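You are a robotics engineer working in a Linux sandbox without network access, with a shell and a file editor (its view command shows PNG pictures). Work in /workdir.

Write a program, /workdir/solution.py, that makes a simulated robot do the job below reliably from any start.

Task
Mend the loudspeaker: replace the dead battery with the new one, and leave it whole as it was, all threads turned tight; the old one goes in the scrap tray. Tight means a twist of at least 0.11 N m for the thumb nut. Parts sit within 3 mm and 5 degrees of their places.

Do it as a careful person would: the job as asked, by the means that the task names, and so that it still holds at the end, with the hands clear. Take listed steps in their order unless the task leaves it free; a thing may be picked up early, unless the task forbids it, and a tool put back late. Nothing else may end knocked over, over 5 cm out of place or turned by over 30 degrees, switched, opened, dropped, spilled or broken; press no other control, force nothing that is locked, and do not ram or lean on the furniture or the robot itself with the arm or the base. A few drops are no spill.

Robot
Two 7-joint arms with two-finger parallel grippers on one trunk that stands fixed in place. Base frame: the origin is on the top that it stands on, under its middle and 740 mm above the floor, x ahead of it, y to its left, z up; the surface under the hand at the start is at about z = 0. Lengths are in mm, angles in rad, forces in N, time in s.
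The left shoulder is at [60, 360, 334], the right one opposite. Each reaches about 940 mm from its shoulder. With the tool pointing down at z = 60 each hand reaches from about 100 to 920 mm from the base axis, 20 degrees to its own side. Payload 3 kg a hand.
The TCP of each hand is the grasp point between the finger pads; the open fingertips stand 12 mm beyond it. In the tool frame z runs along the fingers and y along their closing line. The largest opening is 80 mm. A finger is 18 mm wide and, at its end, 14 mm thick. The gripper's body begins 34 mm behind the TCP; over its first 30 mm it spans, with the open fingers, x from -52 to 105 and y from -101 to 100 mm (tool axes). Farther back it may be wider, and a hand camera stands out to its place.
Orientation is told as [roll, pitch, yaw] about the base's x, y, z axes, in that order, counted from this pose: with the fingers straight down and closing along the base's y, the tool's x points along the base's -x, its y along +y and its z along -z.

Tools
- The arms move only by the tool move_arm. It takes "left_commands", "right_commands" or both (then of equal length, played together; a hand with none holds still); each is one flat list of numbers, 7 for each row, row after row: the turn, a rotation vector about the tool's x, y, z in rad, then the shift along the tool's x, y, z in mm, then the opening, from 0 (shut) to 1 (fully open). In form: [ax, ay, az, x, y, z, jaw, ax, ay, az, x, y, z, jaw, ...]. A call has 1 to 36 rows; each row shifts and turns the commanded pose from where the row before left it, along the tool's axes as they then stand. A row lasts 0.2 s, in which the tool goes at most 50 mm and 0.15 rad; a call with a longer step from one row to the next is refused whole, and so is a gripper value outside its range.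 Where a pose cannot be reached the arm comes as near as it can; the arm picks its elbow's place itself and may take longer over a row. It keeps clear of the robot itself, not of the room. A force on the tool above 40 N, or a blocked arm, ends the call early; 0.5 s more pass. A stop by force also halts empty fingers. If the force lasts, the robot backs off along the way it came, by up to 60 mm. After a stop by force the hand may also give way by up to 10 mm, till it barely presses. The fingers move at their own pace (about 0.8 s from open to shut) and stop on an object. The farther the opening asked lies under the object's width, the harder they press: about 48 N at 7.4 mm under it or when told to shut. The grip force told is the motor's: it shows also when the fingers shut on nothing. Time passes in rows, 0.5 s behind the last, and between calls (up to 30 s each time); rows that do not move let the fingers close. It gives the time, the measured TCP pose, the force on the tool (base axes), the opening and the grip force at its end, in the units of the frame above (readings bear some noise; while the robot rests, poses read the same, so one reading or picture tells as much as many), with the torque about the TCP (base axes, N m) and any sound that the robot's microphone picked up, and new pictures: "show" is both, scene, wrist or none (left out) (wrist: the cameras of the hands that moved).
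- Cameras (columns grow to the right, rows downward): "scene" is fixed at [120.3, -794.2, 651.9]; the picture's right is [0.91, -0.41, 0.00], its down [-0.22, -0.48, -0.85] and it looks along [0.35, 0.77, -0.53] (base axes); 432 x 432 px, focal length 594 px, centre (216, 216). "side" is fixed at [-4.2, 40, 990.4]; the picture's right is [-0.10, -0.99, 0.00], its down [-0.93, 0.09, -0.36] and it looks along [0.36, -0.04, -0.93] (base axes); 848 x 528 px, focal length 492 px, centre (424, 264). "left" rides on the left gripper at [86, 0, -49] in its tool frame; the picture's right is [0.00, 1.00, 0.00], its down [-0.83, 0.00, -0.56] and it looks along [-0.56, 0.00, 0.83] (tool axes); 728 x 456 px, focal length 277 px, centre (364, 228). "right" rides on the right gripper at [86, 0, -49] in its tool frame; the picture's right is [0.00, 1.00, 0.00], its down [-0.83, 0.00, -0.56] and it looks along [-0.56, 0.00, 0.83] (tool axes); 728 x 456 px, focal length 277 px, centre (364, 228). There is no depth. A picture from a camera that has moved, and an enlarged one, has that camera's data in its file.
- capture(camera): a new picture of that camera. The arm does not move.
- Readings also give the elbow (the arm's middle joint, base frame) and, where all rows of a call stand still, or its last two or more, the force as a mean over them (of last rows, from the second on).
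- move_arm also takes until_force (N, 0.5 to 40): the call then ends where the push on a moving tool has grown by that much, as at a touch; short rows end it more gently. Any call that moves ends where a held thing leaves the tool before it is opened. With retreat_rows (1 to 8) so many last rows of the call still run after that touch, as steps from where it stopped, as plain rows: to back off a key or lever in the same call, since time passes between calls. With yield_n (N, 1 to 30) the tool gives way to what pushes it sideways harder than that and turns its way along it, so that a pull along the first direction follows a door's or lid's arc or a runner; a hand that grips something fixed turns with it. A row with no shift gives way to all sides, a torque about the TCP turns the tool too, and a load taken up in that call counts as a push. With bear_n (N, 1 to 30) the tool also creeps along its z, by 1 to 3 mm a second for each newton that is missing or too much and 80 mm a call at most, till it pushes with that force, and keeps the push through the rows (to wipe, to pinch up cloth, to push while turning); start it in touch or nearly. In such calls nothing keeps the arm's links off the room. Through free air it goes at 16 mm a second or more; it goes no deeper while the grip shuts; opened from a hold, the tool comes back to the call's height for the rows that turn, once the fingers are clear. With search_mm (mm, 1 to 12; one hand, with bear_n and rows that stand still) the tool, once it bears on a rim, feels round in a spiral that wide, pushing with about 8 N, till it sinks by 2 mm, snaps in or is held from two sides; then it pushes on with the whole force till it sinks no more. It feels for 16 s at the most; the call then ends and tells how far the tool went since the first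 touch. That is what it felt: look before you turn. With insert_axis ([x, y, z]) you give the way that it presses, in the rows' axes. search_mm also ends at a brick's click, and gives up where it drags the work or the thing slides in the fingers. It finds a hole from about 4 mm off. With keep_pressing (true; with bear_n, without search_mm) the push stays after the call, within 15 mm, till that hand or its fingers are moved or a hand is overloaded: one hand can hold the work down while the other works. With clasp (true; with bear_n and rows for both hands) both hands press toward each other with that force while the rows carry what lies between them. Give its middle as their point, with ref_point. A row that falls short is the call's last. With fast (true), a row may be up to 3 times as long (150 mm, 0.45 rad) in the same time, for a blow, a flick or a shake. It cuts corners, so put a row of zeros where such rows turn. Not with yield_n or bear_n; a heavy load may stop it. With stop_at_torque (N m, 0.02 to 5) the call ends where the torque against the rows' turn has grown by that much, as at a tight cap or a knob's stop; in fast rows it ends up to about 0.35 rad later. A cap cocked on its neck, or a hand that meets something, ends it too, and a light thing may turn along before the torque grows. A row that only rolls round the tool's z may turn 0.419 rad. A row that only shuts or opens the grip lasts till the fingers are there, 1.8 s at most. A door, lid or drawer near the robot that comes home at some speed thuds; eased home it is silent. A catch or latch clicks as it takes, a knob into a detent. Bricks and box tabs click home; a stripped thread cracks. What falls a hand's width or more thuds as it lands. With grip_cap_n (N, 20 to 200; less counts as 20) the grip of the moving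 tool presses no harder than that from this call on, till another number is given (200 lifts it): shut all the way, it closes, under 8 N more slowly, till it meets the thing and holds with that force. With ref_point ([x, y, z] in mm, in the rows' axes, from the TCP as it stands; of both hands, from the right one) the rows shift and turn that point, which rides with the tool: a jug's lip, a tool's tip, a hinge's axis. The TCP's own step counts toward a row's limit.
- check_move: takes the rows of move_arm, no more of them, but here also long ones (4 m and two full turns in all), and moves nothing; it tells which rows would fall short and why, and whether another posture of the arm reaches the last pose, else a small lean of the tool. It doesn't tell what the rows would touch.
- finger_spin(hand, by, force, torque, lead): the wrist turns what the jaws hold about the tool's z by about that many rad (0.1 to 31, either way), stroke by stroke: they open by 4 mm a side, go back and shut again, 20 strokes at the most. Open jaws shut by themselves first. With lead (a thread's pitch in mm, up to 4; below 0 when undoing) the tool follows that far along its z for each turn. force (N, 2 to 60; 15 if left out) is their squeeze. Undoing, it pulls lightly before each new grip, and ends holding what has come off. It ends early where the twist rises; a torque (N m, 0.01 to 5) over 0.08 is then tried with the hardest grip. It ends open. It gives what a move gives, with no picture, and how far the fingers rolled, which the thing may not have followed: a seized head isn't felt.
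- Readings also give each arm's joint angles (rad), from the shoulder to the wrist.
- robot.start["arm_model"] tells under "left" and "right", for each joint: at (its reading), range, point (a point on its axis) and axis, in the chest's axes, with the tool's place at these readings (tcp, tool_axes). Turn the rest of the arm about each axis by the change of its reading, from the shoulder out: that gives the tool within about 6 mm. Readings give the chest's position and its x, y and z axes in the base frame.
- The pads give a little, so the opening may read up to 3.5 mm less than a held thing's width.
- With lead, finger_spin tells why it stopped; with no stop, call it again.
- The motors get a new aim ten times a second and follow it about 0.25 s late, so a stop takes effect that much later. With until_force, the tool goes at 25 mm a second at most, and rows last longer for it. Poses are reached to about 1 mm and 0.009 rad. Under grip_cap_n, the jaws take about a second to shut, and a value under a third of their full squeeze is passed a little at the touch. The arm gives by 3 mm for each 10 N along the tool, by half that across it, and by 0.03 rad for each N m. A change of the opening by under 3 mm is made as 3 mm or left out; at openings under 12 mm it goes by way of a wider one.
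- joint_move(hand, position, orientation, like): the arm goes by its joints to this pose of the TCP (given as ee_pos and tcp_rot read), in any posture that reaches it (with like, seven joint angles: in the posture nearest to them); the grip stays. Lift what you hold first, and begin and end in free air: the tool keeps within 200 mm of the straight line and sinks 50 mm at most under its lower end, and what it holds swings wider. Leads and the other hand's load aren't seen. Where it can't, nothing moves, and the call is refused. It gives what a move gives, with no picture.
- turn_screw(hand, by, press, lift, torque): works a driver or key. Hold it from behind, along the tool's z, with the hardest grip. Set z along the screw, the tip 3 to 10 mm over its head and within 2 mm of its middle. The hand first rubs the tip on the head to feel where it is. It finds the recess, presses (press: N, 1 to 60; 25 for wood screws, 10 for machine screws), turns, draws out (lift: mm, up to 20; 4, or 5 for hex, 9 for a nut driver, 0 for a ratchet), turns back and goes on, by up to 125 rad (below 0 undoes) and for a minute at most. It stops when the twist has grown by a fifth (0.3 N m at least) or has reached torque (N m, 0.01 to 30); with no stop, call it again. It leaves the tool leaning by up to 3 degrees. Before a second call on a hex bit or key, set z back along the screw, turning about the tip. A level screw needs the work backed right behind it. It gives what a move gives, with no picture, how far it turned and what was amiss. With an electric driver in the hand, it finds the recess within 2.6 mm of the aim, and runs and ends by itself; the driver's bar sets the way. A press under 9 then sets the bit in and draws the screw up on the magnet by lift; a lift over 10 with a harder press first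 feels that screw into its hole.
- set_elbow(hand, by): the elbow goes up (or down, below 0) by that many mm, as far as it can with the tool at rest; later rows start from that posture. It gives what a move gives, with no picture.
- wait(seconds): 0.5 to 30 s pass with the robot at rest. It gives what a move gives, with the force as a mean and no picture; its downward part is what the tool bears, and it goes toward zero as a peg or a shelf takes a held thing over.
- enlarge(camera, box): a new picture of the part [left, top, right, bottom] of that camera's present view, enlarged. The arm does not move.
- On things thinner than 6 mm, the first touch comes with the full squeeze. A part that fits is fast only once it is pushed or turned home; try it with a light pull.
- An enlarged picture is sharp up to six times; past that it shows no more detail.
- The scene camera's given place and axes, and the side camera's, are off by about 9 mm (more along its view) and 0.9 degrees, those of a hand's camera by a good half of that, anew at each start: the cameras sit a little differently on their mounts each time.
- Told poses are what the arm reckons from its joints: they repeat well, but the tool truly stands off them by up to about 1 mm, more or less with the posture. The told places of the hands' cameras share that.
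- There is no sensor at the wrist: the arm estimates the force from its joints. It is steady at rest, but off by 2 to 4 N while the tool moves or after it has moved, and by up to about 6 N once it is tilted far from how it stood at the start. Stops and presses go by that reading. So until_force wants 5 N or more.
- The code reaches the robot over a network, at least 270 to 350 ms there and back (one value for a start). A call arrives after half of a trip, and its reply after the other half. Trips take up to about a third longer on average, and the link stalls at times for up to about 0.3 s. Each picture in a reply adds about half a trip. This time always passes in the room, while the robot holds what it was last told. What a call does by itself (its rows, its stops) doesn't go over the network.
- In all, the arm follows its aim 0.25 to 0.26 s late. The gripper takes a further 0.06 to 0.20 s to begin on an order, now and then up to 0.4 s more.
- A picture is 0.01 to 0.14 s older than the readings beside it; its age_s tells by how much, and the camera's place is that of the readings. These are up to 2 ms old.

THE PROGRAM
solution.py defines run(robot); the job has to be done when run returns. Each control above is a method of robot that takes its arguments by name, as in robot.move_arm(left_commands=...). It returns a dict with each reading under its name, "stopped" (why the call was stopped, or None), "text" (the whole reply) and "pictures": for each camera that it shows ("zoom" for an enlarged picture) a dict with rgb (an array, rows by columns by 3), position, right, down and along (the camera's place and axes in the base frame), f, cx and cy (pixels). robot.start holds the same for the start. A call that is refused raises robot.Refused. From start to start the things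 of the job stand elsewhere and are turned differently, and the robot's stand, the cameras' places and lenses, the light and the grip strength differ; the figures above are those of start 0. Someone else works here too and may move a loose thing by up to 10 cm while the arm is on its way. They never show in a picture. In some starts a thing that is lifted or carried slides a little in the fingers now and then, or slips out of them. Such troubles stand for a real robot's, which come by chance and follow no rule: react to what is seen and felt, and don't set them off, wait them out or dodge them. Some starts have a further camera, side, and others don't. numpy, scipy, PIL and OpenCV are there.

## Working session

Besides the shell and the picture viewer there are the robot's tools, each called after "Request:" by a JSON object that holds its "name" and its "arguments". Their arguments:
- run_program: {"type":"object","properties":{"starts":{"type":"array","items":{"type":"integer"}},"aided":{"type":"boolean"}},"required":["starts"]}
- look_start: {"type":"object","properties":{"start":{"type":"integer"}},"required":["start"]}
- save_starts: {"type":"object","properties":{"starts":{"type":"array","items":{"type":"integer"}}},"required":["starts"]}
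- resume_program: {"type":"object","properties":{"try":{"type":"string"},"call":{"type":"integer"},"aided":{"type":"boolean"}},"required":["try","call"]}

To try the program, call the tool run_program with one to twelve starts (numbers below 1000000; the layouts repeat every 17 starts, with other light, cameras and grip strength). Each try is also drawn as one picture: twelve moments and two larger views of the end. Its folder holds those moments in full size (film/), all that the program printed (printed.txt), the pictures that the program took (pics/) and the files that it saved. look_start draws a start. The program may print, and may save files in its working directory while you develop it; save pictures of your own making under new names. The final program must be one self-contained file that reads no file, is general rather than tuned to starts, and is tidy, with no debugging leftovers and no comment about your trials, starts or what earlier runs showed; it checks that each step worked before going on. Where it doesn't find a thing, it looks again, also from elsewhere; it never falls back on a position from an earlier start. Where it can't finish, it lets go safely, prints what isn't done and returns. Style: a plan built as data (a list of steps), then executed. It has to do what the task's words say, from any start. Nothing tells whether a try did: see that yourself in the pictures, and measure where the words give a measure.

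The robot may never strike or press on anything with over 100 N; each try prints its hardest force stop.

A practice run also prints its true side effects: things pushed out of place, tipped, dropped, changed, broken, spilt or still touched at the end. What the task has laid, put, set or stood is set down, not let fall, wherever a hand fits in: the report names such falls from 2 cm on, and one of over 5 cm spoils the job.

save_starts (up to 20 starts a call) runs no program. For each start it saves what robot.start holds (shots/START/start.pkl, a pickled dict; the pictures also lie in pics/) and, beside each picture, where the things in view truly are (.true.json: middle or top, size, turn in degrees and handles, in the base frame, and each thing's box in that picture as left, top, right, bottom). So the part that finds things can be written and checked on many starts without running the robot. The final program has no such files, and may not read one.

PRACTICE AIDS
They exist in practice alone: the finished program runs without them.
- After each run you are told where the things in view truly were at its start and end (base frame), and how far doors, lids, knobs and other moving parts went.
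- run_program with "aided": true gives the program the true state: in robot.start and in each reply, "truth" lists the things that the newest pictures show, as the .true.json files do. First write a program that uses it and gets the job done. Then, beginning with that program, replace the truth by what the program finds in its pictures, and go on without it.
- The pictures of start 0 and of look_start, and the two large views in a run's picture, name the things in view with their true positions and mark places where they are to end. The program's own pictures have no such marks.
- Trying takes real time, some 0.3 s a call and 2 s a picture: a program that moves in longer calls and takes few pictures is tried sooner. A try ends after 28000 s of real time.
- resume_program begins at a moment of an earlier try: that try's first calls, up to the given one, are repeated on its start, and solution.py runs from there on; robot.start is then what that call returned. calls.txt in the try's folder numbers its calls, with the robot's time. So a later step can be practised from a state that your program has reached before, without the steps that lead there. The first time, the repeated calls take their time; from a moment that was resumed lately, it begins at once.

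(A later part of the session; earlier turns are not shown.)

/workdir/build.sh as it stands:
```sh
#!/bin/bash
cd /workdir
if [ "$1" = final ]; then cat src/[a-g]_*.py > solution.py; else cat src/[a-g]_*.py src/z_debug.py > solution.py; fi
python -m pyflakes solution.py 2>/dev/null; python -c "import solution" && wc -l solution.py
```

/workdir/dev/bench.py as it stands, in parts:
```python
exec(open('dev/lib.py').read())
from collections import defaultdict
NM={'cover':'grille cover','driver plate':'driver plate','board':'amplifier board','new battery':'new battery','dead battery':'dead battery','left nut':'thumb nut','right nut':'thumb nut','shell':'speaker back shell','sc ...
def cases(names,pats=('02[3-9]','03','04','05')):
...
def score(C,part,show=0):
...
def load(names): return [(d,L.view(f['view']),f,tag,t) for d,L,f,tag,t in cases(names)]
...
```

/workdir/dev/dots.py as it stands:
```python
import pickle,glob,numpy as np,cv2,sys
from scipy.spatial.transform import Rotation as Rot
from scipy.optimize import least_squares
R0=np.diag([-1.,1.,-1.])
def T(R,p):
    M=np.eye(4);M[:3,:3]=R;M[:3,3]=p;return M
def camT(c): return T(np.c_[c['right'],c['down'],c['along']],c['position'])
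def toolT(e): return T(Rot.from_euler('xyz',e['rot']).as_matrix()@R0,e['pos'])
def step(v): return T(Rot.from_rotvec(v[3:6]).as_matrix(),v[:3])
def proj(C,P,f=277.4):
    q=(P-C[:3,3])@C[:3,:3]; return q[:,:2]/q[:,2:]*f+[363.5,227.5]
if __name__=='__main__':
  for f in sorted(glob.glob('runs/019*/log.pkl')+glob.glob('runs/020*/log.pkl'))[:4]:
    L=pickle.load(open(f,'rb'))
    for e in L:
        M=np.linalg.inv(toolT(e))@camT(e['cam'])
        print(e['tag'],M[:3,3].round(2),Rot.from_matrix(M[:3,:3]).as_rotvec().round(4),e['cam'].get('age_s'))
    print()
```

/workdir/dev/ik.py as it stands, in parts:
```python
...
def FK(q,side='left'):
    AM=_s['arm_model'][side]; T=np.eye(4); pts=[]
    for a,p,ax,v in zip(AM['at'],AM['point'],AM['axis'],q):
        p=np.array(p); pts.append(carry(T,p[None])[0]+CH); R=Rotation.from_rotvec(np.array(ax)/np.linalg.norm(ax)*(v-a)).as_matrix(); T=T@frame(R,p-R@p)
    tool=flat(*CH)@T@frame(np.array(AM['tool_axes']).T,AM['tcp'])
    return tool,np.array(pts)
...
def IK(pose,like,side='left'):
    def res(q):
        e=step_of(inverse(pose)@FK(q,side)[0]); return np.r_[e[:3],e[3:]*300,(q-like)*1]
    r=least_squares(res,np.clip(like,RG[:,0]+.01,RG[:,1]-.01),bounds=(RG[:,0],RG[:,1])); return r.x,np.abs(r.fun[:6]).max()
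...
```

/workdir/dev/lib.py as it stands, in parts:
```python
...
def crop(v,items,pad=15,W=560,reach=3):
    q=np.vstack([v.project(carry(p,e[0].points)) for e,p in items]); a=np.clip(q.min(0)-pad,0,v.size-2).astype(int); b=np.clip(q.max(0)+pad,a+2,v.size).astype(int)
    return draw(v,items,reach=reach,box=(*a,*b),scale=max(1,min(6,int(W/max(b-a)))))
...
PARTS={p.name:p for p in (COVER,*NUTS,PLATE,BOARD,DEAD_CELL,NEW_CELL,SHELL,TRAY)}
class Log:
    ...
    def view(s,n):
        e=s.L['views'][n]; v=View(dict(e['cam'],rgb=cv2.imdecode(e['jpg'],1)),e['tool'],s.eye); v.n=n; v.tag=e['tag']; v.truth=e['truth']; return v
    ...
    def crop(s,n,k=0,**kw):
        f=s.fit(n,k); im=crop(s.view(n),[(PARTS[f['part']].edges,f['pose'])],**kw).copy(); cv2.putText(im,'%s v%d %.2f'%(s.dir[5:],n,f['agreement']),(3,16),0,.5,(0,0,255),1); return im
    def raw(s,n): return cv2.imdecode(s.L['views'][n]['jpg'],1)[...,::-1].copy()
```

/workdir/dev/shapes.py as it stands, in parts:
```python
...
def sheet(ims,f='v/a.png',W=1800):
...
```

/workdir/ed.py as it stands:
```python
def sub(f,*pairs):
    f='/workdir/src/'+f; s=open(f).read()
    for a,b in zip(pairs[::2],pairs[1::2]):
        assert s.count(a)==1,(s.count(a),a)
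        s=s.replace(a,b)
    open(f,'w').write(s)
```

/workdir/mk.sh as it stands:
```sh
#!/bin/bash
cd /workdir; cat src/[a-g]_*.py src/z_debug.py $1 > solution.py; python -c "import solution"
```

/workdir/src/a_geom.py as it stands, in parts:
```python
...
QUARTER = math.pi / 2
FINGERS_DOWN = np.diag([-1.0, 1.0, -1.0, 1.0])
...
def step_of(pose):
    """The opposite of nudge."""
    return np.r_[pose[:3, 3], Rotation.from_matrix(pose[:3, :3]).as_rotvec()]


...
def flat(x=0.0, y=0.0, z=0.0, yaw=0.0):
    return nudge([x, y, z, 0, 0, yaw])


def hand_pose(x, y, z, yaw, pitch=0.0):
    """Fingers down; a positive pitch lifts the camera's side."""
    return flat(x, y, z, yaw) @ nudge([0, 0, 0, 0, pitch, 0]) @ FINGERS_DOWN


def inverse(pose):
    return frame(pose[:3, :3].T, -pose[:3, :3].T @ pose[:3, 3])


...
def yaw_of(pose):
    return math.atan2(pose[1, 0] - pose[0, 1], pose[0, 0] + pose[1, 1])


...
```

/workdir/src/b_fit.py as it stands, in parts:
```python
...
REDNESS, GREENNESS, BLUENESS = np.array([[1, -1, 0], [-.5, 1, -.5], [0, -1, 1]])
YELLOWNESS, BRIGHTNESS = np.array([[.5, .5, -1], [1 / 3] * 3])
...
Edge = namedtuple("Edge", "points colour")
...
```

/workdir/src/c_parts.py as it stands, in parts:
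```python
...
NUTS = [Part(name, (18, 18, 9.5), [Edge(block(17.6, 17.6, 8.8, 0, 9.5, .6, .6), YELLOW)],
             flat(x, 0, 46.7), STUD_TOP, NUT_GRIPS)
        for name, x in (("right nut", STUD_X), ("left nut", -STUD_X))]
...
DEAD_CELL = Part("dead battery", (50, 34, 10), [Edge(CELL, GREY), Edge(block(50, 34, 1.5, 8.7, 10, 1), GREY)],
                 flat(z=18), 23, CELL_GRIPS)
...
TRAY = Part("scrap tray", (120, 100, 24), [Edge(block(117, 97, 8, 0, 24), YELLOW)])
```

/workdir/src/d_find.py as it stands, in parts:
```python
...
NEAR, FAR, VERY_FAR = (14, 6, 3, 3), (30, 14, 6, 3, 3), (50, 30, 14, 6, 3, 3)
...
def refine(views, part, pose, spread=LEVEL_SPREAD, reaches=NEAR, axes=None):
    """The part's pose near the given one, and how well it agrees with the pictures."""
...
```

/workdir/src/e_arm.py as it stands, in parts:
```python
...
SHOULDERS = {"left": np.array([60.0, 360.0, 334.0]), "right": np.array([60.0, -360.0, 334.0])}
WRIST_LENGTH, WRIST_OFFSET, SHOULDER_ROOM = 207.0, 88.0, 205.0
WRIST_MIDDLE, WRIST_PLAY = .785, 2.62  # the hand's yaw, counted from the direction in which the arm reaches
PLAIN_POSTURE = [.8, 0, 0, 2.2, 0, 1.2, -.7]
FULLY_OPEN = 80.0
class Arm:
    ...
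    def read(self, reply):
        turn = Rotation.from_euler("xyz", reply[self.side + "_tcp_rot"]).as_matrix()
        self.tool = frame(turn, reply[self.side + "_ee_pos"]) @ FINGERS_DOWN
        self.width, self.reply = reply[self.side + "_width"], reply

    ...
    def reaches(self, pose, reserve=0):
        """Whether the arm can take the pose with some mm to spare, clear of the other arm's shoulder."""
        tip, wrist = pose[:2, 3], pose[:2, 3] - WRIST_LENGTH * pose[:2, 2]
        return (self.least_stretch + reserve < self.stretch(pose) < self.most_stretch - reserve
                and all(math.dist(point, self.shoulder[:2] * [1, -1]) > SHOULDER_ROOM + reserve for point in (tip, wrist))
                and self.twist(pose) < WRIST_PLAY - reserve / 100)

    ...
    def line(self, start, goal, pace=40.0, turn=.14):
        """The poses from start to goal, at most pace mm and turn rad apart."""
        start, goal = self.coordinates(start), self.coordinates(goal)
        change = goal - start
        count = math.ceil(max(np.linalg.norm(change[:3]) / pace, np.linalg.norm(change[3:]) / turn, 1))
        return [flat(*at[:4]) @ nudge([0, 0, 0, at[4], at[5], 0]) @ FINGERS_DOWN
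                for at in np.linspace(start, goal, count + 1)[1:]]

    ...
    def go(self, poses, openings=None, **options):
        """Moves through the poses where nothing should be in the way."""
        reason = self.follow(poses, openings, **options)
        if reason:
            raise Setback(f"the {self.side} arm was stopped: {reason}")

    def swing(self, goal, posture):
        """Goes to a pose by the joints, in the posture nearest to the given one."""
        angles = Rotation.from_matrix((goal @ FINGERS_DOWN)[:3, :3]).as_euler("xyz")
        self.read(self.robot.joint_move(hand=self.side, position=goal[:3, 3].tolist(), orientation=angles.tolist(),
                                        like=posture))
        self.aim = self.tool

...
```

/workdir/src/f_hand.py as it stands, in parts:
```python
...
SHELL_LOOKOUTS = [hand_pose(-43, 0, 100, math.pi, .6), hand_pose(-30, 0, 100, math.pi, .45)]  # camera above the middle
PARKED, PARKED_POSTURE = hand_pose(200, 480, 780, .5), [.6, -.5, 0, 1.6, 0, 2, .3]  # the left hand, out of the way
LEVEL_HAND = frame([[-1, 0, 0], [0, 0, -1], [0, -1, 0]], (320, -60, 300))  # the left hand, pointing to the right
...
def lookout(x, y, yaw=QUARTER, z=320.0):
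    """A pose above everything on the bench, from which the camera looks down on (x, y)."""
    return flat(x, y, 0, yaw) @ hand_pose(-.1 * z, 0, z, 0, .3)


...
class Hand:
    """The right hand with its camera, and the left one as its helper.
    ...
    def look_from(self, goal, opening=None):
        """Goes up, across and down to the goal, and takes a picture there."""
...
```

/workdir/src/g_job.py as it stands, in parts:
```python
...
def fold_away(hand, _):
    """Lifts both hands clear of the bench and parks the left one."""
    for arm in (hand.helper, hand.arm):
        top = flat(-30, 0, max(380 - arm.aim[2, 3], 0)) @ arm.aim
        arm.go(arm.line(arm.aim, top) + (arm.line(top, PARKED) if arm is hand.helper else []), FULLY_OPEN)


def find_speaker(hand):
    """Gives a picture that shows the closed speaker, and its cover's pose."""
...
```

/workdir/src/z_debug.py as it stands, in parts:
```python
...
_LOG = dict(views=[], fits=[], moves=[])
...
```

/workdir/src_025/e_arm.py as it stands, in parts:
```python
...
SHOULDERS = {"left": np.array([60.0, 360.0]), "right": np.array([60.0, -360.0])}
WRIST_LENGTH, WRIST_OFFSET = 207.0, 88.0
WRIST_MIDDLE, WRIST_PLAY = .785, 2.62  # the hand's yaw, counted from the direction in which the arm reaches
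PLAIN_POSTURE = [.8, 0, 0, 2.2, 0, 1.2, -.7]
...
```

View /workdir/start0/pics/000_side.png

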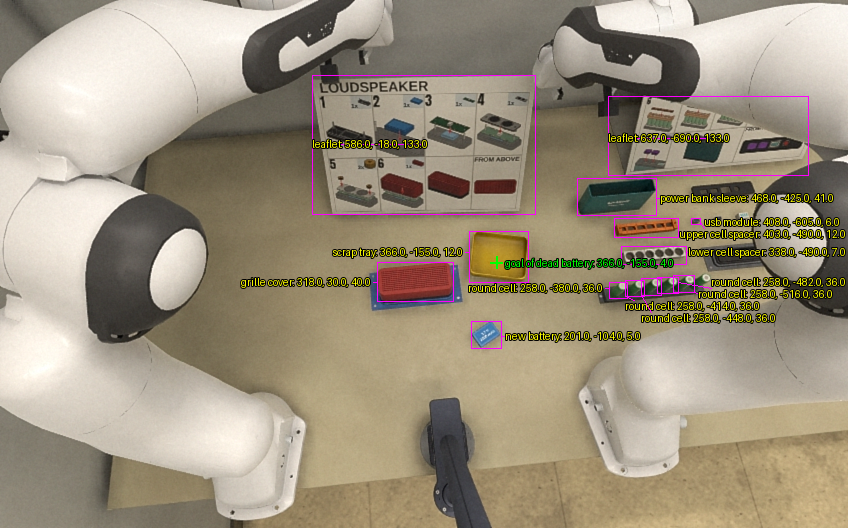

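```bash
cd /workdir && python - <<'EOF'
exec(open('dev/ik.py').read().split("if __name__")[0])
out=[]
for q in ([.56,-.7,-1.3,1.4,0,1.9,0],[.56,-.9,0,1.2,0,1.6,0],[0,-.7,-.8,1.4,0,2.1,0],[-1.2,-.5,0,1.4,0,2.2,0]):
    T,p=FK(np.array(q)); print(q,T[:3,3].round(),T[:3,2].round(2),round(yaw_of(T@FINGERS_DOWN),2),'elbow',p[3].round(),'wrist',p[4].round()); out.append((q,T.round(6).tolist()))
open('dev/x5.py','w').write('''
def _run(robot):
    hand = Hand(robot); _LOG["hand"] = hand; arm = hand.arm
    fold_away(hand, None)
    hand.look_from(lookout(330, 0, z=360)); arm.swing(arm.tool, PLAIN_POSTURE)
    def chk(poses):
        steps = [step_of(inverse(a) @ b) for a, b in zip([arm.aim, *poses], poses)]
        return "fall short" not in robot.check_move(right_commands=np.round([[*s[3:], *s[:3], 1] for s in steps], 6).ravel().tolist())["text"]
    for q, T in [(None, None)] + %r:
        if q:
            T = np.array(T); T[:3, :3] = Rotation.from_matrix(T[:3, :3]).as_matrix()
            try: hand.helper.swing(T, q)
            except robot.Refused as e: print("While", e); continue
        print("POSTURE", hand.helper.reply["left_joint angles"])
        for ang in (-.9, -.55, -.2):
            row = []
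            for z in (15, 100, 200, 340):
                lo, hi = 100, 356
                while hi - lo > 8:
                    r = (lo + hi) / 2
                    if chk([hand_pose(340, 100, z, QUARTER), hand_pose(60 + r * math.cos(ang), 360 + r * math.sin(ang), z, QUARTER)]): hi = r
                    else: lo = r
                row.append(hi)
            print("   ANG", ang, row)
''' % out)
EOF
./mk.sh dev/x5.py
```

```text
[0.56, -0.7, -1.3, 1.4, 0, 1.9, 0] [270. 798. 607.] [ 0.43 -0.45 -0.78] 0.68 elbow [-56. 527. 590.] wrist [114. 834. 765.]
[0.56, -0.9, 0, 1.2, 0, 1.6, 0] [ 113.  327. 1003.] [ 0.8  -0.5  -0.32] -0.56 elbow [-106.  464.  595.] wrist [-77. 446. 986.]
[0, -0.7, -0.8, 1.4, 0, 2.1, 0] [150. 688. 721.] [ 0.42 -0.25 -0.87] 0.71 elbow [-99. 419. 613.] wrist [  0. 680. 888.]
[-1.2, -0.5, 0, 1.4, 0, 2.2, 0] [157. 609. 751.] [ 0.02  0.04 -1.  ] 1.2 elbow [ 31. 286. 651.] wrist [122. 519. 954.]
```

Request:
{"name": "run_program", "arguments": {"starts": [67], "aided": true}}

```text
start 67: the program ran to its end; ended at 122 s after 308 calls; force stops 1, the hardest at 40 N; side effects: none; picture: runs/035_start67/film.png
truly, at the start (base frame, mm): new battery middle [398.0, 226.0, 5.0], turned 51.0 degrees; grille cover middle [268.0, 230.0, 40.0], turned -90.0 degrees; scrap tray top [275.0, -2.0, 4.0], turned -111.0 degrees; leaflet middle [549.0, 303.0, 133.0], turned -88.0 degrees; scrap tray middle [275.0, -2.0, 12.0], turned 69.0 degrees; speaker back shell middle [268.0, 230.0, 28.0], turned -90.0 degrees; power bank sleeve middle [418.0, -225.0, 41.0], turned -90.0 degrees
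truly, at the end (base frame, mm): new battery middle [398.0, 226.0, 5.0], turned 51.0 degrees; grille cover middle [268.0, 230.0, 40.0], turned -90.0 degrees; scrap tray top [275.0, -2.0, 4.0], turned -111.0 degrees; scrap tray middle [275.0, -2.0, 12.0], turned 69.0 degrees; round cell middle [208.0, -180.0, 36.0], turned -90.0 degrees; power bank sleeve middle [418.0, -225.0, 41.0], turned -90.0 degrees; round cell middle [208.0, -214.0, 36.0], turned -90.0 degrees; round cell middle [208.0, -248.0, 36.0], turned -90.0 degrees; round cell middle [208.0, -282.0, 36.0], turned -90.0 degrees; upper cell spacer middle [353.0, -290.0, 12.0], turned -90.0 degrees; lower cell spacer middle [288.0, -290.0, 7.0], turned -90.0 degrees; speaker back shell middle [268.0, 230.0, 28.0], turned -90.0 degrees
 cpu 1
```

```bash
cd /workdir && grep -h "POSTURE\|ANG\|While\|CRASH" runs/035*/out.txt; ./build.sh
```

```text
POSTURE [-0.559, -0.565, -0.049, 1.295, -0.042, 2.41, -0.133]
   ANG -0.9 [156.0, 196.0, 196.0, 204.0]
   ANG -0.55 [196.0, 196.0, 220.0, 228.0]
   ANG -0.2 [212.0, 220.0, 212.0, 212.0]
POSTURE [0.218, -0.576, -1.005, 1.356, 0.077, 2.066, -0.105]
   ANG -0.9 [156.0, 156.0, 172.0, 188.0]
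   ANG -0.55 [196.0, 188.0, 164.0, 172.0]
   ANG -0.2 [212.0, 212.0, 164.0, 156.0]
POSTURE [0.55, -0.895, 0.0, 1.194, 0.007, 1.604, -0.009]
   ANG -0.9 [156.0, 156.0, 148.0, 148.0]
   ANG -0.55 [196.0, 188.0, 148.0, 148.0]
   ANG -0.2 [212.0, 212.0, 172.0, 148.0]
POSTURE [-0.01, -0.691, -0.803, 1.398, 0.009, 2.101, -0.012]
   ANG -0.9 [156.0, 156.0, 180.0, 196.0]
   ANG -0.55 [196.0, 196.0, 188.0, 188.0]
   ANG -0.2 [212.0, 212.0, 172.0, 164.0]
POSTURE [-1.169, -0.501, -0.014, 1.401, -0.009, 2.199, 0.012]
   ANG -0.9 [156.0, 188.0, 188.0, 196.0]
   ANG -0.55 [196.0, 196.0, 212.0, 228.0]
   ANG -0.2 [212.0, 220.0, 244.0, 244.0]
1472 solution.py
```

```bash
cd /workdir && grep -h "^#" runs/035*/out.txt | cut -c1-300; grep -i "force\|stop" runs/035*/printed.txt | head
```

```text
#1 t4 _run>fold_away>go (199.7 479.8 779.5 | 28.5 t0.2) d[-0.3, -0.2, -0.5] F[1.2, -0.8, 0.5] Tz0.06 w80.0 q-0.0
#2 t6 _run>fold_away>go (447.3 90.9 379.6 | -0.0 t0.2) d[-0.2, 0.2, -0.4] F[0.3, 0.4, -0.7] Tz0.04 w80.0 q0.1
#3 t10 _run>look_from>look (329.4 -35.8 359.4 | 90.1 t17.4) d[-0.6, 0.2, -0.6] F[2.6, -0.3, 0.0] Tz0.06 w80.0 q0.2
#4 t11 _run>swing (329.4 -35.8 359.4 | 90.0 t17.4) d[-0.4, 0.1, -0.4] F[1.1, -0.7, 0.3] Tz0.06 w80.0 q0.0
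#5 t34 _run>swing (224.4 718.5 692.7 | 32.9 t31.4) d[24.4, 238.5, -87.3] F[0.6, 0.1, -0.5] Tz-0.04 w80.0 q-1.0 the left wrist leant on something, up to 119 N hardest press of base, trunk or arm so far: 83 N stopped (left hand): the force on the tool passed its limit at 40 N (the readings are from af
#6 t57 _run>swing (113.6 325.8 1003.1 | -32.3 t71.0) d[-110.8, -392.7, 310.4] F[0.8, -0.4, -0.1] Tz-0.14 w80.0 q0.0 the left wrist leant on something, up to 10 N hardest press of base, trunk or arm so far: 83 N
#7 t79 _run>swing (150.0 688.2 721.1 | 40.5 t29.2) d[36.4, 362.4, -282.0] F[1.0, -1.8, 0.9] Tz-0.09 w80.0 q-0.8 hardest press of base, trunk or arm so far: 83 N
#8 t102 _run>swing (156.6 609.1 750.6 | 68.8 t2.3) d[6.6, -79.1, 29.5] F[-0.6, -0.8, 0.9] Tz0.06 w80.0 q-0.0 hardest press of base, trunk or arm so far: 83 N
```

View /workdir/runs/035_start67/film.png

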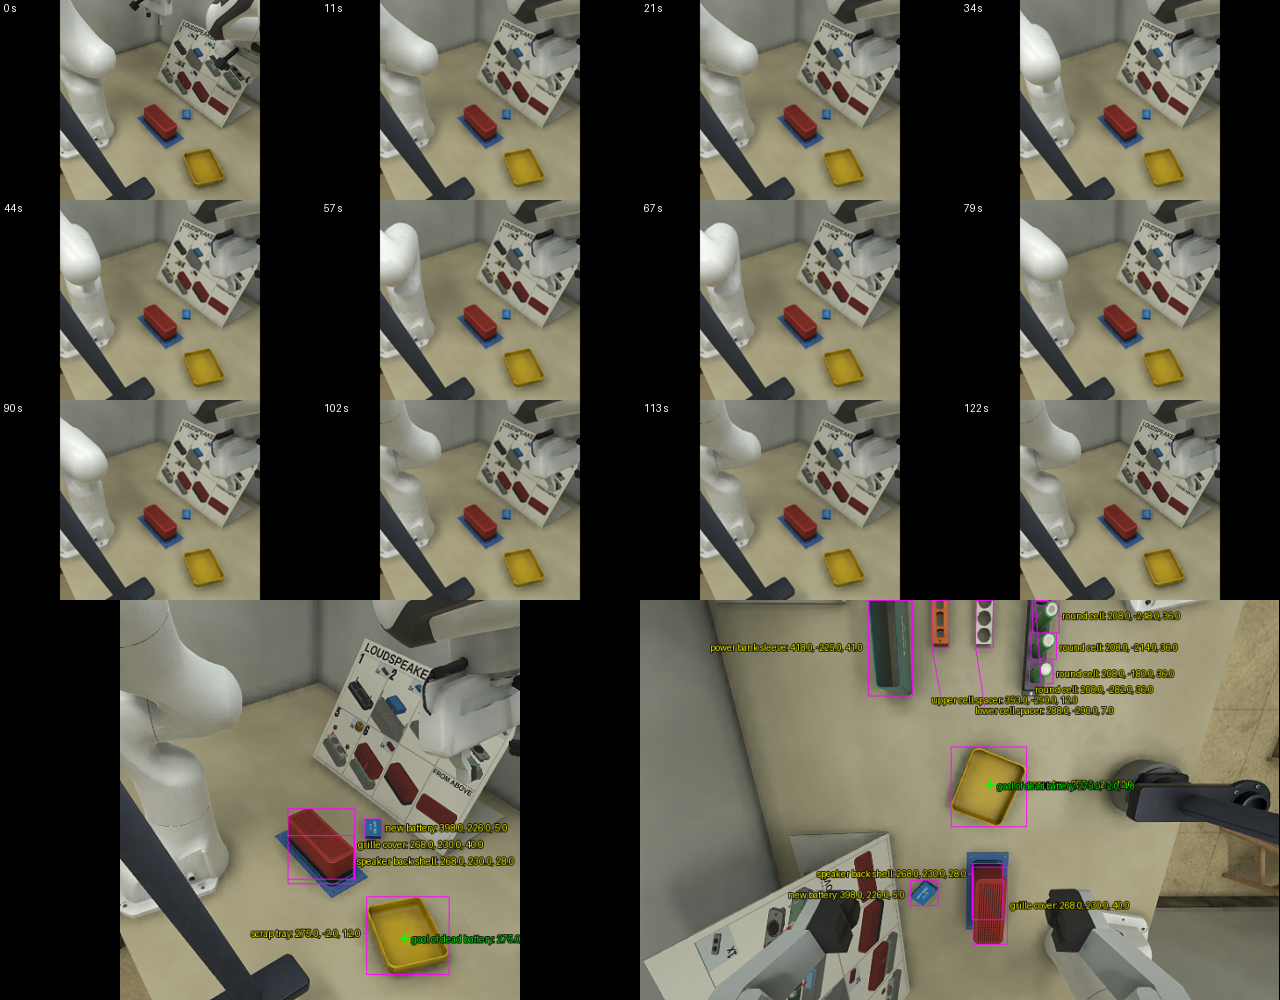

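```bash
cd /workdir && python - <<'EOF'
exec(open('dev/ik.py').read().split("if __name__")[0])
for P in (hand_pose(160,300,790,-.55),hand_pose(140,310,790,-.55),hand_pose(120,323,780,-.55)):
    q,e=IK(P,np.array([.55,-.7,0,1.3,0,2.4,0])); print(q.round(2),e.round(2),FK(q)[1][3].round(),FK(q)[1][4].round())
EOF
cat > /tmp/e2.py <<'EOF'
from ed import sub
sub('f_hand.py', 'PARKED, PARKED_POSTURE = hand_pose(200, 480, 780, .5), [.6, -.5, 0, 1.6, 0, 2, .3]', 'PARKED, PARKED_POSTURE = hand_pose(140, 310, 790, -.55), [.55, -.7, 0, 1.3, 0, 2.5, 0]')
sub('g_job.py', '''    for arm in (hand.helper, hand.arm):
        top = flat(-30, 0, max(380 - arm.aim[2, 3], 0)) @ arm.aim
        arm.go(arm.line(arm.aim, top) + (arm.line(top, PARKED) if arm is hand.helper else []), FULLY_OPEN)
''', '''    for arm in (hand.helper, hand.arm):
        top = flat(-30, 0, max(380 - arm.aim[2, 3], 0)) @ arm.aim
        onward = arm.line(top, flat(120, 40, -60) @ PARKED) if arm is hand.helper else []
        arm.go(arm.line(arm.aim, top) + onward, FULLY_OPEN)
    hand.helper.swing(PARKED, PARKED_POSTURE)
''')
EOF
PYTHONPATH=/workdir python /tmp/e2.py && sed -i 's/for q, T in \[(None, None)\] + .*:$/for q, T in [(None, None)]:/' dev/x5.py && ./mk.sh dev/x5.py
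```

```text
[ 0.55 -0.65 -0.    1.26 -0.    2.53 -0.  ] 0.0 [-46. 426. 636.] [ 85. 346. 997.]
[ 0.55 -0.68  0.    1.27  0.    2.56  0.  ] 0.0 [-56. 431. 631.] [ 65. 356. 997.]
[ 0.55 -0.76  0.    1.33  0.    2.57  0.  ] 0.0 [-74. 442. 620.] [ 45. 369. 987.]
```

Request:
{"name": "run_program", "arguments": {"starts": [67,17], "aided": true}}

```text
start 67: the program ran to its end; ended at 33 s after 65 calls; force stops 0; side effects: none; picture: runs/036_start67/film.png
truly, at the start (base frame, mm): new battery middle [398.0, 226.0, 5.0], turned 51.0 degrees; grille cover middle [268.0, 230.0, 40.0], turned -90.0 degrees; scrap tray top [275.0, -2.0, 4.0], turned -111.0 degrees; leaflet middle [549.0, 303.0, 133.0], turned -88.0 degrees; scrap tray middle [275.0, -2.0, 12.0], turned 69.0 degrees; speaker back shell middle [268.0, 230.0, 28.0], turned -90.0 degrees; power bank sleeve middle [418.0, -225.0, 41.0], turned -90.0 degrees
truly, at the end (base frame, mm): new battery middle [398.0, 226.0, 5.0], turned 51.0 degrees; grille cover middle [268.0, 230.0, 40.0], turned -90.0 degrees; scrap tray top [275.0, -2.0, 4.0], turned -111.0 degrees; scrap tray middle [275.0, -2.0, 12.0], turned 69.0 degrees; round cell middle [208.0, -180.0, 36.0], turned -90.0 degrees; power bank sleeve middle [418.0, -225.0, 41.0], turned -90.0 degrees; round cell middle [208.0, -214.0, 36.0], turned -90.0 degrees; round cell middle [208.0, -248.0, 36.0], turned -90.0 degrees; round cell middle [208.0, -282.0, 36.0], turned -90.0 degrees; upper cell spacer middle [353.0, -290.0, 12.0], turned -90.0 degrees; lower cell spacer middle [288.0, -290.0, 7.0], turned -90.0 degrees; speaker back shell middle [268.0, 230.0, 28.0], turned -90.0 degrees
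 cpu 0

start 17: the program ran to its end; ended at 38 s after 65 calls; force stops 0; side effects: none; picture: runs/036_start17/film.png
truly, at the start (base frame, mm): new battery middle [201.0, -104.0, 5.0], turned -62.0 degrees; grille cover middle [318.0, 30.0, 40.0], turned -90.0 degrees; scrap tray top [366.0, -155.0, 4.0], turned -103.0 degrees; leaflet middle [586.0, -18.0, 133.0], turned -95.0 degrees; power bank sleeve middle [468.0, -425.0, 41.0], turned -90.0 degrees; speaker back shell middle [318.0, 30.0, 28.0], turned -90.0 degrees; scrap tray middle [366.0, -155.0, 12.0], turned 77.0 degrees; upper cell spacer middle [403.0, -490.0, 12.0], turned -90.0 degrees; round cell middle [258.0, -380.0, 36.0], turned -90.0 degrees; lower cell spacer middle [338.0, -490.0, 7.0], turned -90.0 degrees; round cell middle [258.0, -414.0, 36.0], turned -90.0 degrees; round cell middle [258.0, -448.0, 36.0], turned -90.0 degrees
truly, at the end (base frame, mm): new battery middle [201.0, -104.0, 5.0], turned -62.0 degrees; grille cover middle [318.0, 30.0, 40.0], turned -90.0 degrees; scrap tray top [366.0, -155.0, 4.0], turned -103.0 degrees; speaker back shell middle [318.0, 30.0, 28.0], turned -90.0 degrees; leaflet middle [586.0, -18.0, 133.0], turned -95.0 degrees; scrap tray middle [366.0, -155.0, 12.0], turned 77.0 degrees
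 cpu 0
```

```bash
cd /workdir && grep -h "^#\|POSTURE\|ANG\|While\|CRASH" runs/036*/out.txt | cut -c1-250; ./build.sh
```

```text
#1 t4 _run>fold_away>go (260.2 350.7 730.1 | -31.4 t0.4) d[0.2, 0.7, 0.1] F[2.4, 1.2, -1.8] Tz0.24 w79.9 q-0.0
#2 t5 _run>fold_away>go (536.5 -292.2 380.1 | 0.0 t0.2) d[0.2, 0.1, 0.1] F[-1.1, -0.6, -0.6] Tz-0.04 w79.9 q0.1
#3 t7 _run>fold_away>swing (140.2 310.1 789.4 | -31.3 t0.2) d[-119.8, -39.9, 59.4] F[1.5, 1.6, -0.6] Tz0.18 w79.9 q0.0
#4 t11 _run>look_from>look (330.1 -35.8 359.5 | 90.0 t17.1) d[0.1, 0.2, -0.5] F[-1.4, -2.0, -1.4] Tz-0.04 w79.9 q0.4
#5 t13 _run>swing (330.0 -36.1 359.1 | 89.9 t17.0) d[-0.0, -0.2, -0.8] F[-1.3, -1.4, -0.4] Tz0.03 w79.9 q-0.0
POSTURE [0.52, -0.689, 0.007, 1.272, 0.007, 2.555, -0.016]
   ANG -0.9 [156.0, 156.0, 148.0, 156.0]
   ANG -0.55 [196.0, 188.0, 148.0, 148.0]
   ANG -0.2 [204.0, 204.0, 164.0, 148.0]
#1 t4 _run>fold_away>go (259.8 350.6 729.7 | -31.3 t0.3) d[-0.2, 0.6, -0.3] F[1.2, -1.1, -0.4] Tz0.04 w80.0 q0.1
#2 t5 _run>fold_away>go (446.6 90.5 379.5 | -0.0 t0.2) d[-0.9, -0.2, -0.5] F[-1.7, -1.1, -1.4] Tz-0.04 w80.0 q0.1
#3 t7 _run>fold_away>swing (140.2 310.3 789.8 | -31.7 t0.2) d[-119.8, -39.7, 59.8] F[0.5, -1.0, -0.6] Tz0.04 w80.0 q0.0
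#4 t12 _run>look_from>look (329.9 -36.0 359.3 | 90.0 t17.2) d[-0.1, 0.0, -0.7] F[1.6, -0.3, 0.6] Tz0.03 w80.0 q0.2
#5 t13 _run>swing (329.8 -35.9 359.2 | 90.0 t17.2) d[-0.2, 0.1, -0.6] F[0.2, -0.6, -0.7] Tz0.09 w80.0 q-0.0
POSTURE [0.524, -0.686, 0.005, 1.269, 0.005, 2.557, -0.021]
   ANG -0.9 [156.0, 156.0, 148.0, 156.0]
   ANG -0.55 [196.0, 188.0, 148.0, 148.0]
   ANG -0.2 [212.0, 204.0, 164.0, 148.0]
1474 solution.py
```

```bash
cd /workdir && cat > /tmp/e3.py <<'EOF'
from ed import sub
sub('e_arm.py', 'WRIST_LENGTH, WRIST_OFFSET, SHOULDER_ROOM = 207.0, 88.0, 205.0', 'WRIST_LENGTH, WRIST_OFFSET = 207.0, 88.0\nHAND_ROOM, WRIST_ROOM = 205.0, 165.0  # how far these keep from the other shoulder',
'''        tip, wrist = pose[:2, 3], pose[:2, 3] - WRIST_LENGTH * pose[:2, 2]
''', '''        tip, other = pose[:2, 3], self.shoulder[:2] * [1, -1]
''', '''                and all(math.dist(point, self.shoulder[:2] * [1, -1]) > SHOULDER_ROOM + reserve for point in (tip, wrist))
''', '''                and math.dist(tip, other) > HAND_ROOM + reserve
                and math.dist(tip - WRIST_LENGTH * pose[:2, 2], other) > WRIST_ROOM + reserve
''')
EOF
PYTHONPATH=/workdir python /tmp/e3.py; python - <<'EOF'
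exec(open('dev/lib.py').read())
ims=[]
for r,n in (('031_start60',39),('025_start47',39),('031_start54',39),('034_start58',39)):
    L=Log(r); 
    fs=[f for f in L.fits if f['part']=='scrap tray']; f=fs[0]; v=L.view(f['view'])
    im=crop(v,[(TRAY.edges,f['pose'])],W=560,reach=8).copy(); cv2.putText(im,'%s %.2f'%(r,f['agreement']),(3,16),0,.5,(0,0,255),1); ims.append(im)
sheet(ims)
EOF
```

```text
(no output)
```

View /workdir/v/a.png

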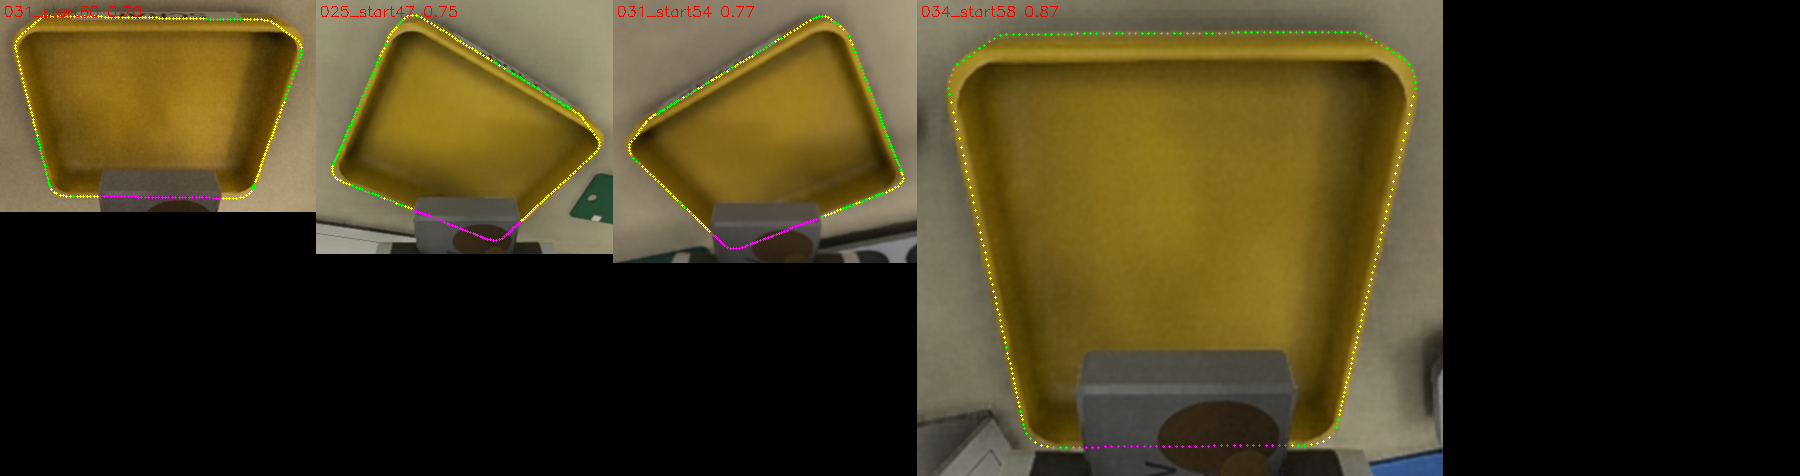

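```bash
cd /workdir && python dev/bench.py cover nut plate board shell 2>&1 | tail -50
```

```text
cover
   inspect_speaker  n 69 err [0.4 1.1 1.5] yaw [0.4 0.5] agr [0.87 0.98 1.  ]
   grasp            n 81 err [0.5 1.2 2.8] yaw [0.6 2.6] agr [0.54 0.6  0.9 ]
   lay_aside        n 48 err [0.5 1.2 1.3] yaw [0.4 0.5] agr [0.85 0.98 1.  ]
   inspect          n 32 err [0.6 0.9 0.9] yaw [0.4 0.6] agr [0.77 0.92 1.  ]
      033_start65 132 grasp 2.8 2.6 0.54
      023_start18 68 grasp 1.0 1.2 0.56
      030_start44 91 grasp 1.0 0.5 0.57
right nut
   lay_aside        n 82 err [0.6 1.3 2. ] yaw [0. 0.] agr [0.5  0.81 0.97]
   inspect          n 55 err [0.5 1.3 1.5] yaw [0. 0.] agr [0.93 0.95 1.  ]
   grasp            n 52 err [0.5 1.2 1.5] yaw [0. 0.] agr [0.42 0.62 0.84]
      025_start41 72 grasp 0.5 0 0.42
      031_start57 25 lay_aside 0.8 0 0.5
      034_start58 72 grasp 0.2 0 0.45
driver plate
   inspect_speaker  n238 err [0.6 1.4 2. ] yaw [0.6 1. ] agr [0.61 0.89 0.94]
   grasp            n 83 err [0.6 1.3 2. ] yaw [0.6 0.7] agr [0.32 0.55 0.81]
   lay_aside        n 50 err [0.6 1.3 2.1] yaw [0.6 0.7] agr [0.92 0.94 0.99]
   inspect          n 46 err [0.6 1.6 1.8] yaw [0.6 0.7] agr [0.91 0.92 1.  ]
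      023_start0 55 grasp 1.2 0.6 0.38
      030_start42 49 grasp 0.5 0.3 0.32
      031_start54 58 grasp 1.6 0.3 0.54
board
   inspect_speaker  n 69 err [0.7 1.5 1.7] yaw [0.6 0.7] agr [0.56 0.69 0.77]
   grasp            n 66 err [0.7 1.6 1.7] yaw [0.6 0.9] agr [0.41 0.51 0.67]
   lay_aside        n 38 err [0.5 1.3 1.5] yaw [0.7 0.8] agr [0.81 0.87 0.9 ]
   inspect          n 34 err [0.6 1.3 1.7] yaw [0.6 0.7] agr [0.78 0.79 0.9 ]
      031_start51 33 grasp 1.7 0.6 0.41
      031_start60 33 grasp 0.4 0.6 0.41
      031_start53 33 grasp 0.9 0.6 0.5
shell
   inspect_speaker  n115 err [0.5 1.1 2.6] yaw [0.3 0.5] agr [0.65 0.86 1.  ]
      033_start61 73 inspect_speaker 0.9 0.1 0.66
      033_start61 71 inspect_speaker 0.9 0.1 0.65
      033_start61 75 inspect_speaker 0.9 0.1 0.66
```

```bash
cd /workdir && python - <<'EOF'
exec(open('dev/bench.py').read().split("if __name__")[0])
ims=[]
for names,tag,n in ((['board'],'inspect_speaker',3),(['driver plate'],'inspect_speaker',1),(['right nut','left nut'],'lay_aside',2)):
    R=[]
    for d,v,f,tg,t in load(names):
        if tg!=tag: continue
        part=PARTS[f['part']]; p,a=refine([v],part,f['prior'],reaches=FAR if tag=='lay_aside' else NEAR); R.append((a,d,v,part,p))
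    R.sort(key=lambda r:r[0])
    for a,d,v,part,p in R[:n]:
        im=crop(v,[(part.edges,p)],W=420).copy(); cv2.putText(im,'%s %.2f'%(d,a),(3,16),0,.5,(0,0,255),1); ims.append(im)
sheet(ims)
EOF
```

```text
(no output)
```

View /workdir/v/a.png

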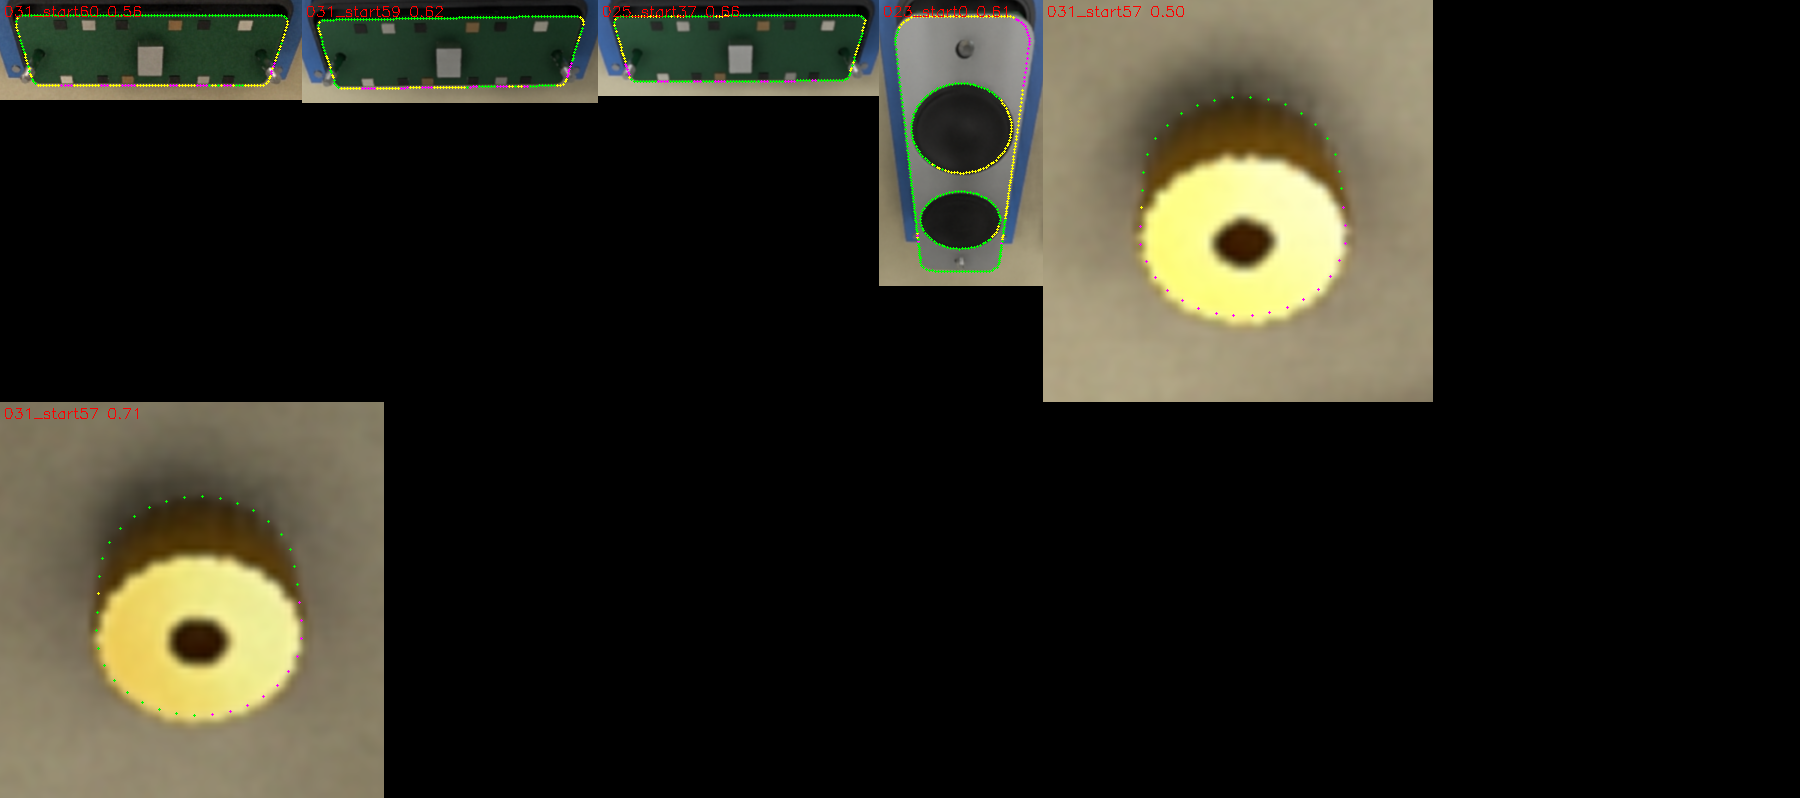

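```bash
cd /workdir && python - <<'EOF'
exec(open('dev/bench.py').read().split("if __name__")[0])
C=load(['right nut','left nut']); n=NUTS[0]; pts=n.edges[0].points
for col in ([(YELLOWNESS,.5,.3),(-REDNESS,-.55,.2)],[(YELLOWNESS+.3*BRIGHTNESS,.33,.2),(-REDNESS,-.55,.2)],[(YELLOWNESS+.2*BRIGHTNESS,.33,.2),(-REDNESS,-.55,.2)],[(YELLOWNESS+.3*BRIGHTNESS,.25,.15),(-REDNESS,-.55,.2)],[(YELLOWNESS+.15*BRIGHTNESS,.27,.17),(-REDNESS,-.55,.2)]):
    n.edges=[Edge(pts,col)]; print(col[0]); score(C,n,1)
C=load(['dead battery']); R=[]
for d,v,f,tag,t in C:
    if tag=='scrap':
        p,a=refine([v],DEAD_CELL,f['prior'],reaches=(30,14,6)); R.append((math.dist(p[:2,3],t['centre'][:2]),a))
print(np.percentile(R,[0,5,50,100],axis=0).round(2))
EOF
```

```text
(array([ 0.5,  0.5, -1. ]), 0.5, 0.3)
   lay_aside        n 82 err [0.6 1.3 2. ] yaw [0. 0.] agr [0.5  0.81 0.97]
   inspect          n 55 err [0.5 1.3 1.5] yaw [0. 0.] agr [0.93 0.95 1.  ]
   grasp            n 52 err [0.5 1.2 1.5] yaw [0. 0.] agr [0.42 0.62 0.84]
      025_start41 72 grasp 0.5 0 0.42
(array([ 0.6,  0.6, -0.9]), 0.33, 0.2)
   lay_aside        n 82 err [0.6 1.2 1.9] yaw [0. 0.] agr [0.76 0.8  0.94]
   inspect          n 55 err [0.5 1.3 1.6] yaw [0. 0.] agr [0.76 0.81 0.97]
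   grasp            n 52 err [0.6 1.2 1.5] yaw [0. 0.] agr [0.42 0.49 0.68]
      031_start58 74 grasp 0.7 0 0.44
(array([ 0.56666667,  0.56666667, -0.93333333]), 0.33, 0.2)
   lay_aside        n 82 err [0.6 1.3 2. ] yaw [0. 0.] agr [0.76 0.88 0.97]
   inspect          n 55 err [0.5 1.2 1.5] yaw [0. 0.] agr [0.85 0.95 1.  ]
   grasp            n 52 err [0.6 1.2 1.5] yaw [0. 0.] agr [0.41 0.53 0.72]
      025_start41 72 grasp 0.5 0 0.41
(array([ 0.6,  0.6, -0.9]), 0.25, 0.15)
   lay_aside        n 82 err [0.6 1.3 1.9] yaw [0. 0.] agr [0.84 0.87 0.95]
   inspect          n 55 err [0.5 1.2 1.5] yaw [0. 0.] agr [0.87 0.92 1.  ]
   grasp            n 52 err [0.6 1.2 1.5] yaw [0. 0.] agr [0.41 0.5  0.69]
      025_start41 72 grasp 0.5 0 0.41
(array([ 0.55,  0.55, -0.95]), 0.27, 0.17)
   lay_aside        n 82 err [0.6 1.3 2. ] yaw [0. 0.] agr [0.82 0.92 0.97]
   inspect          n 55 err [0.5 1.2 1.5] yaw [0. 0.] agr [0.93 0.96 1.  ]
   grasp            n 52 err [0.6 1.2 1.4] yaw [0. 0.] agr [0.42 0.58 0.78]
      025_start41 72 grasp 0.5 0 0.42
[[0.21 0.74]
 [0.25 0.77]
 [0.76 0.82]
 [1.67 0.93]]
```

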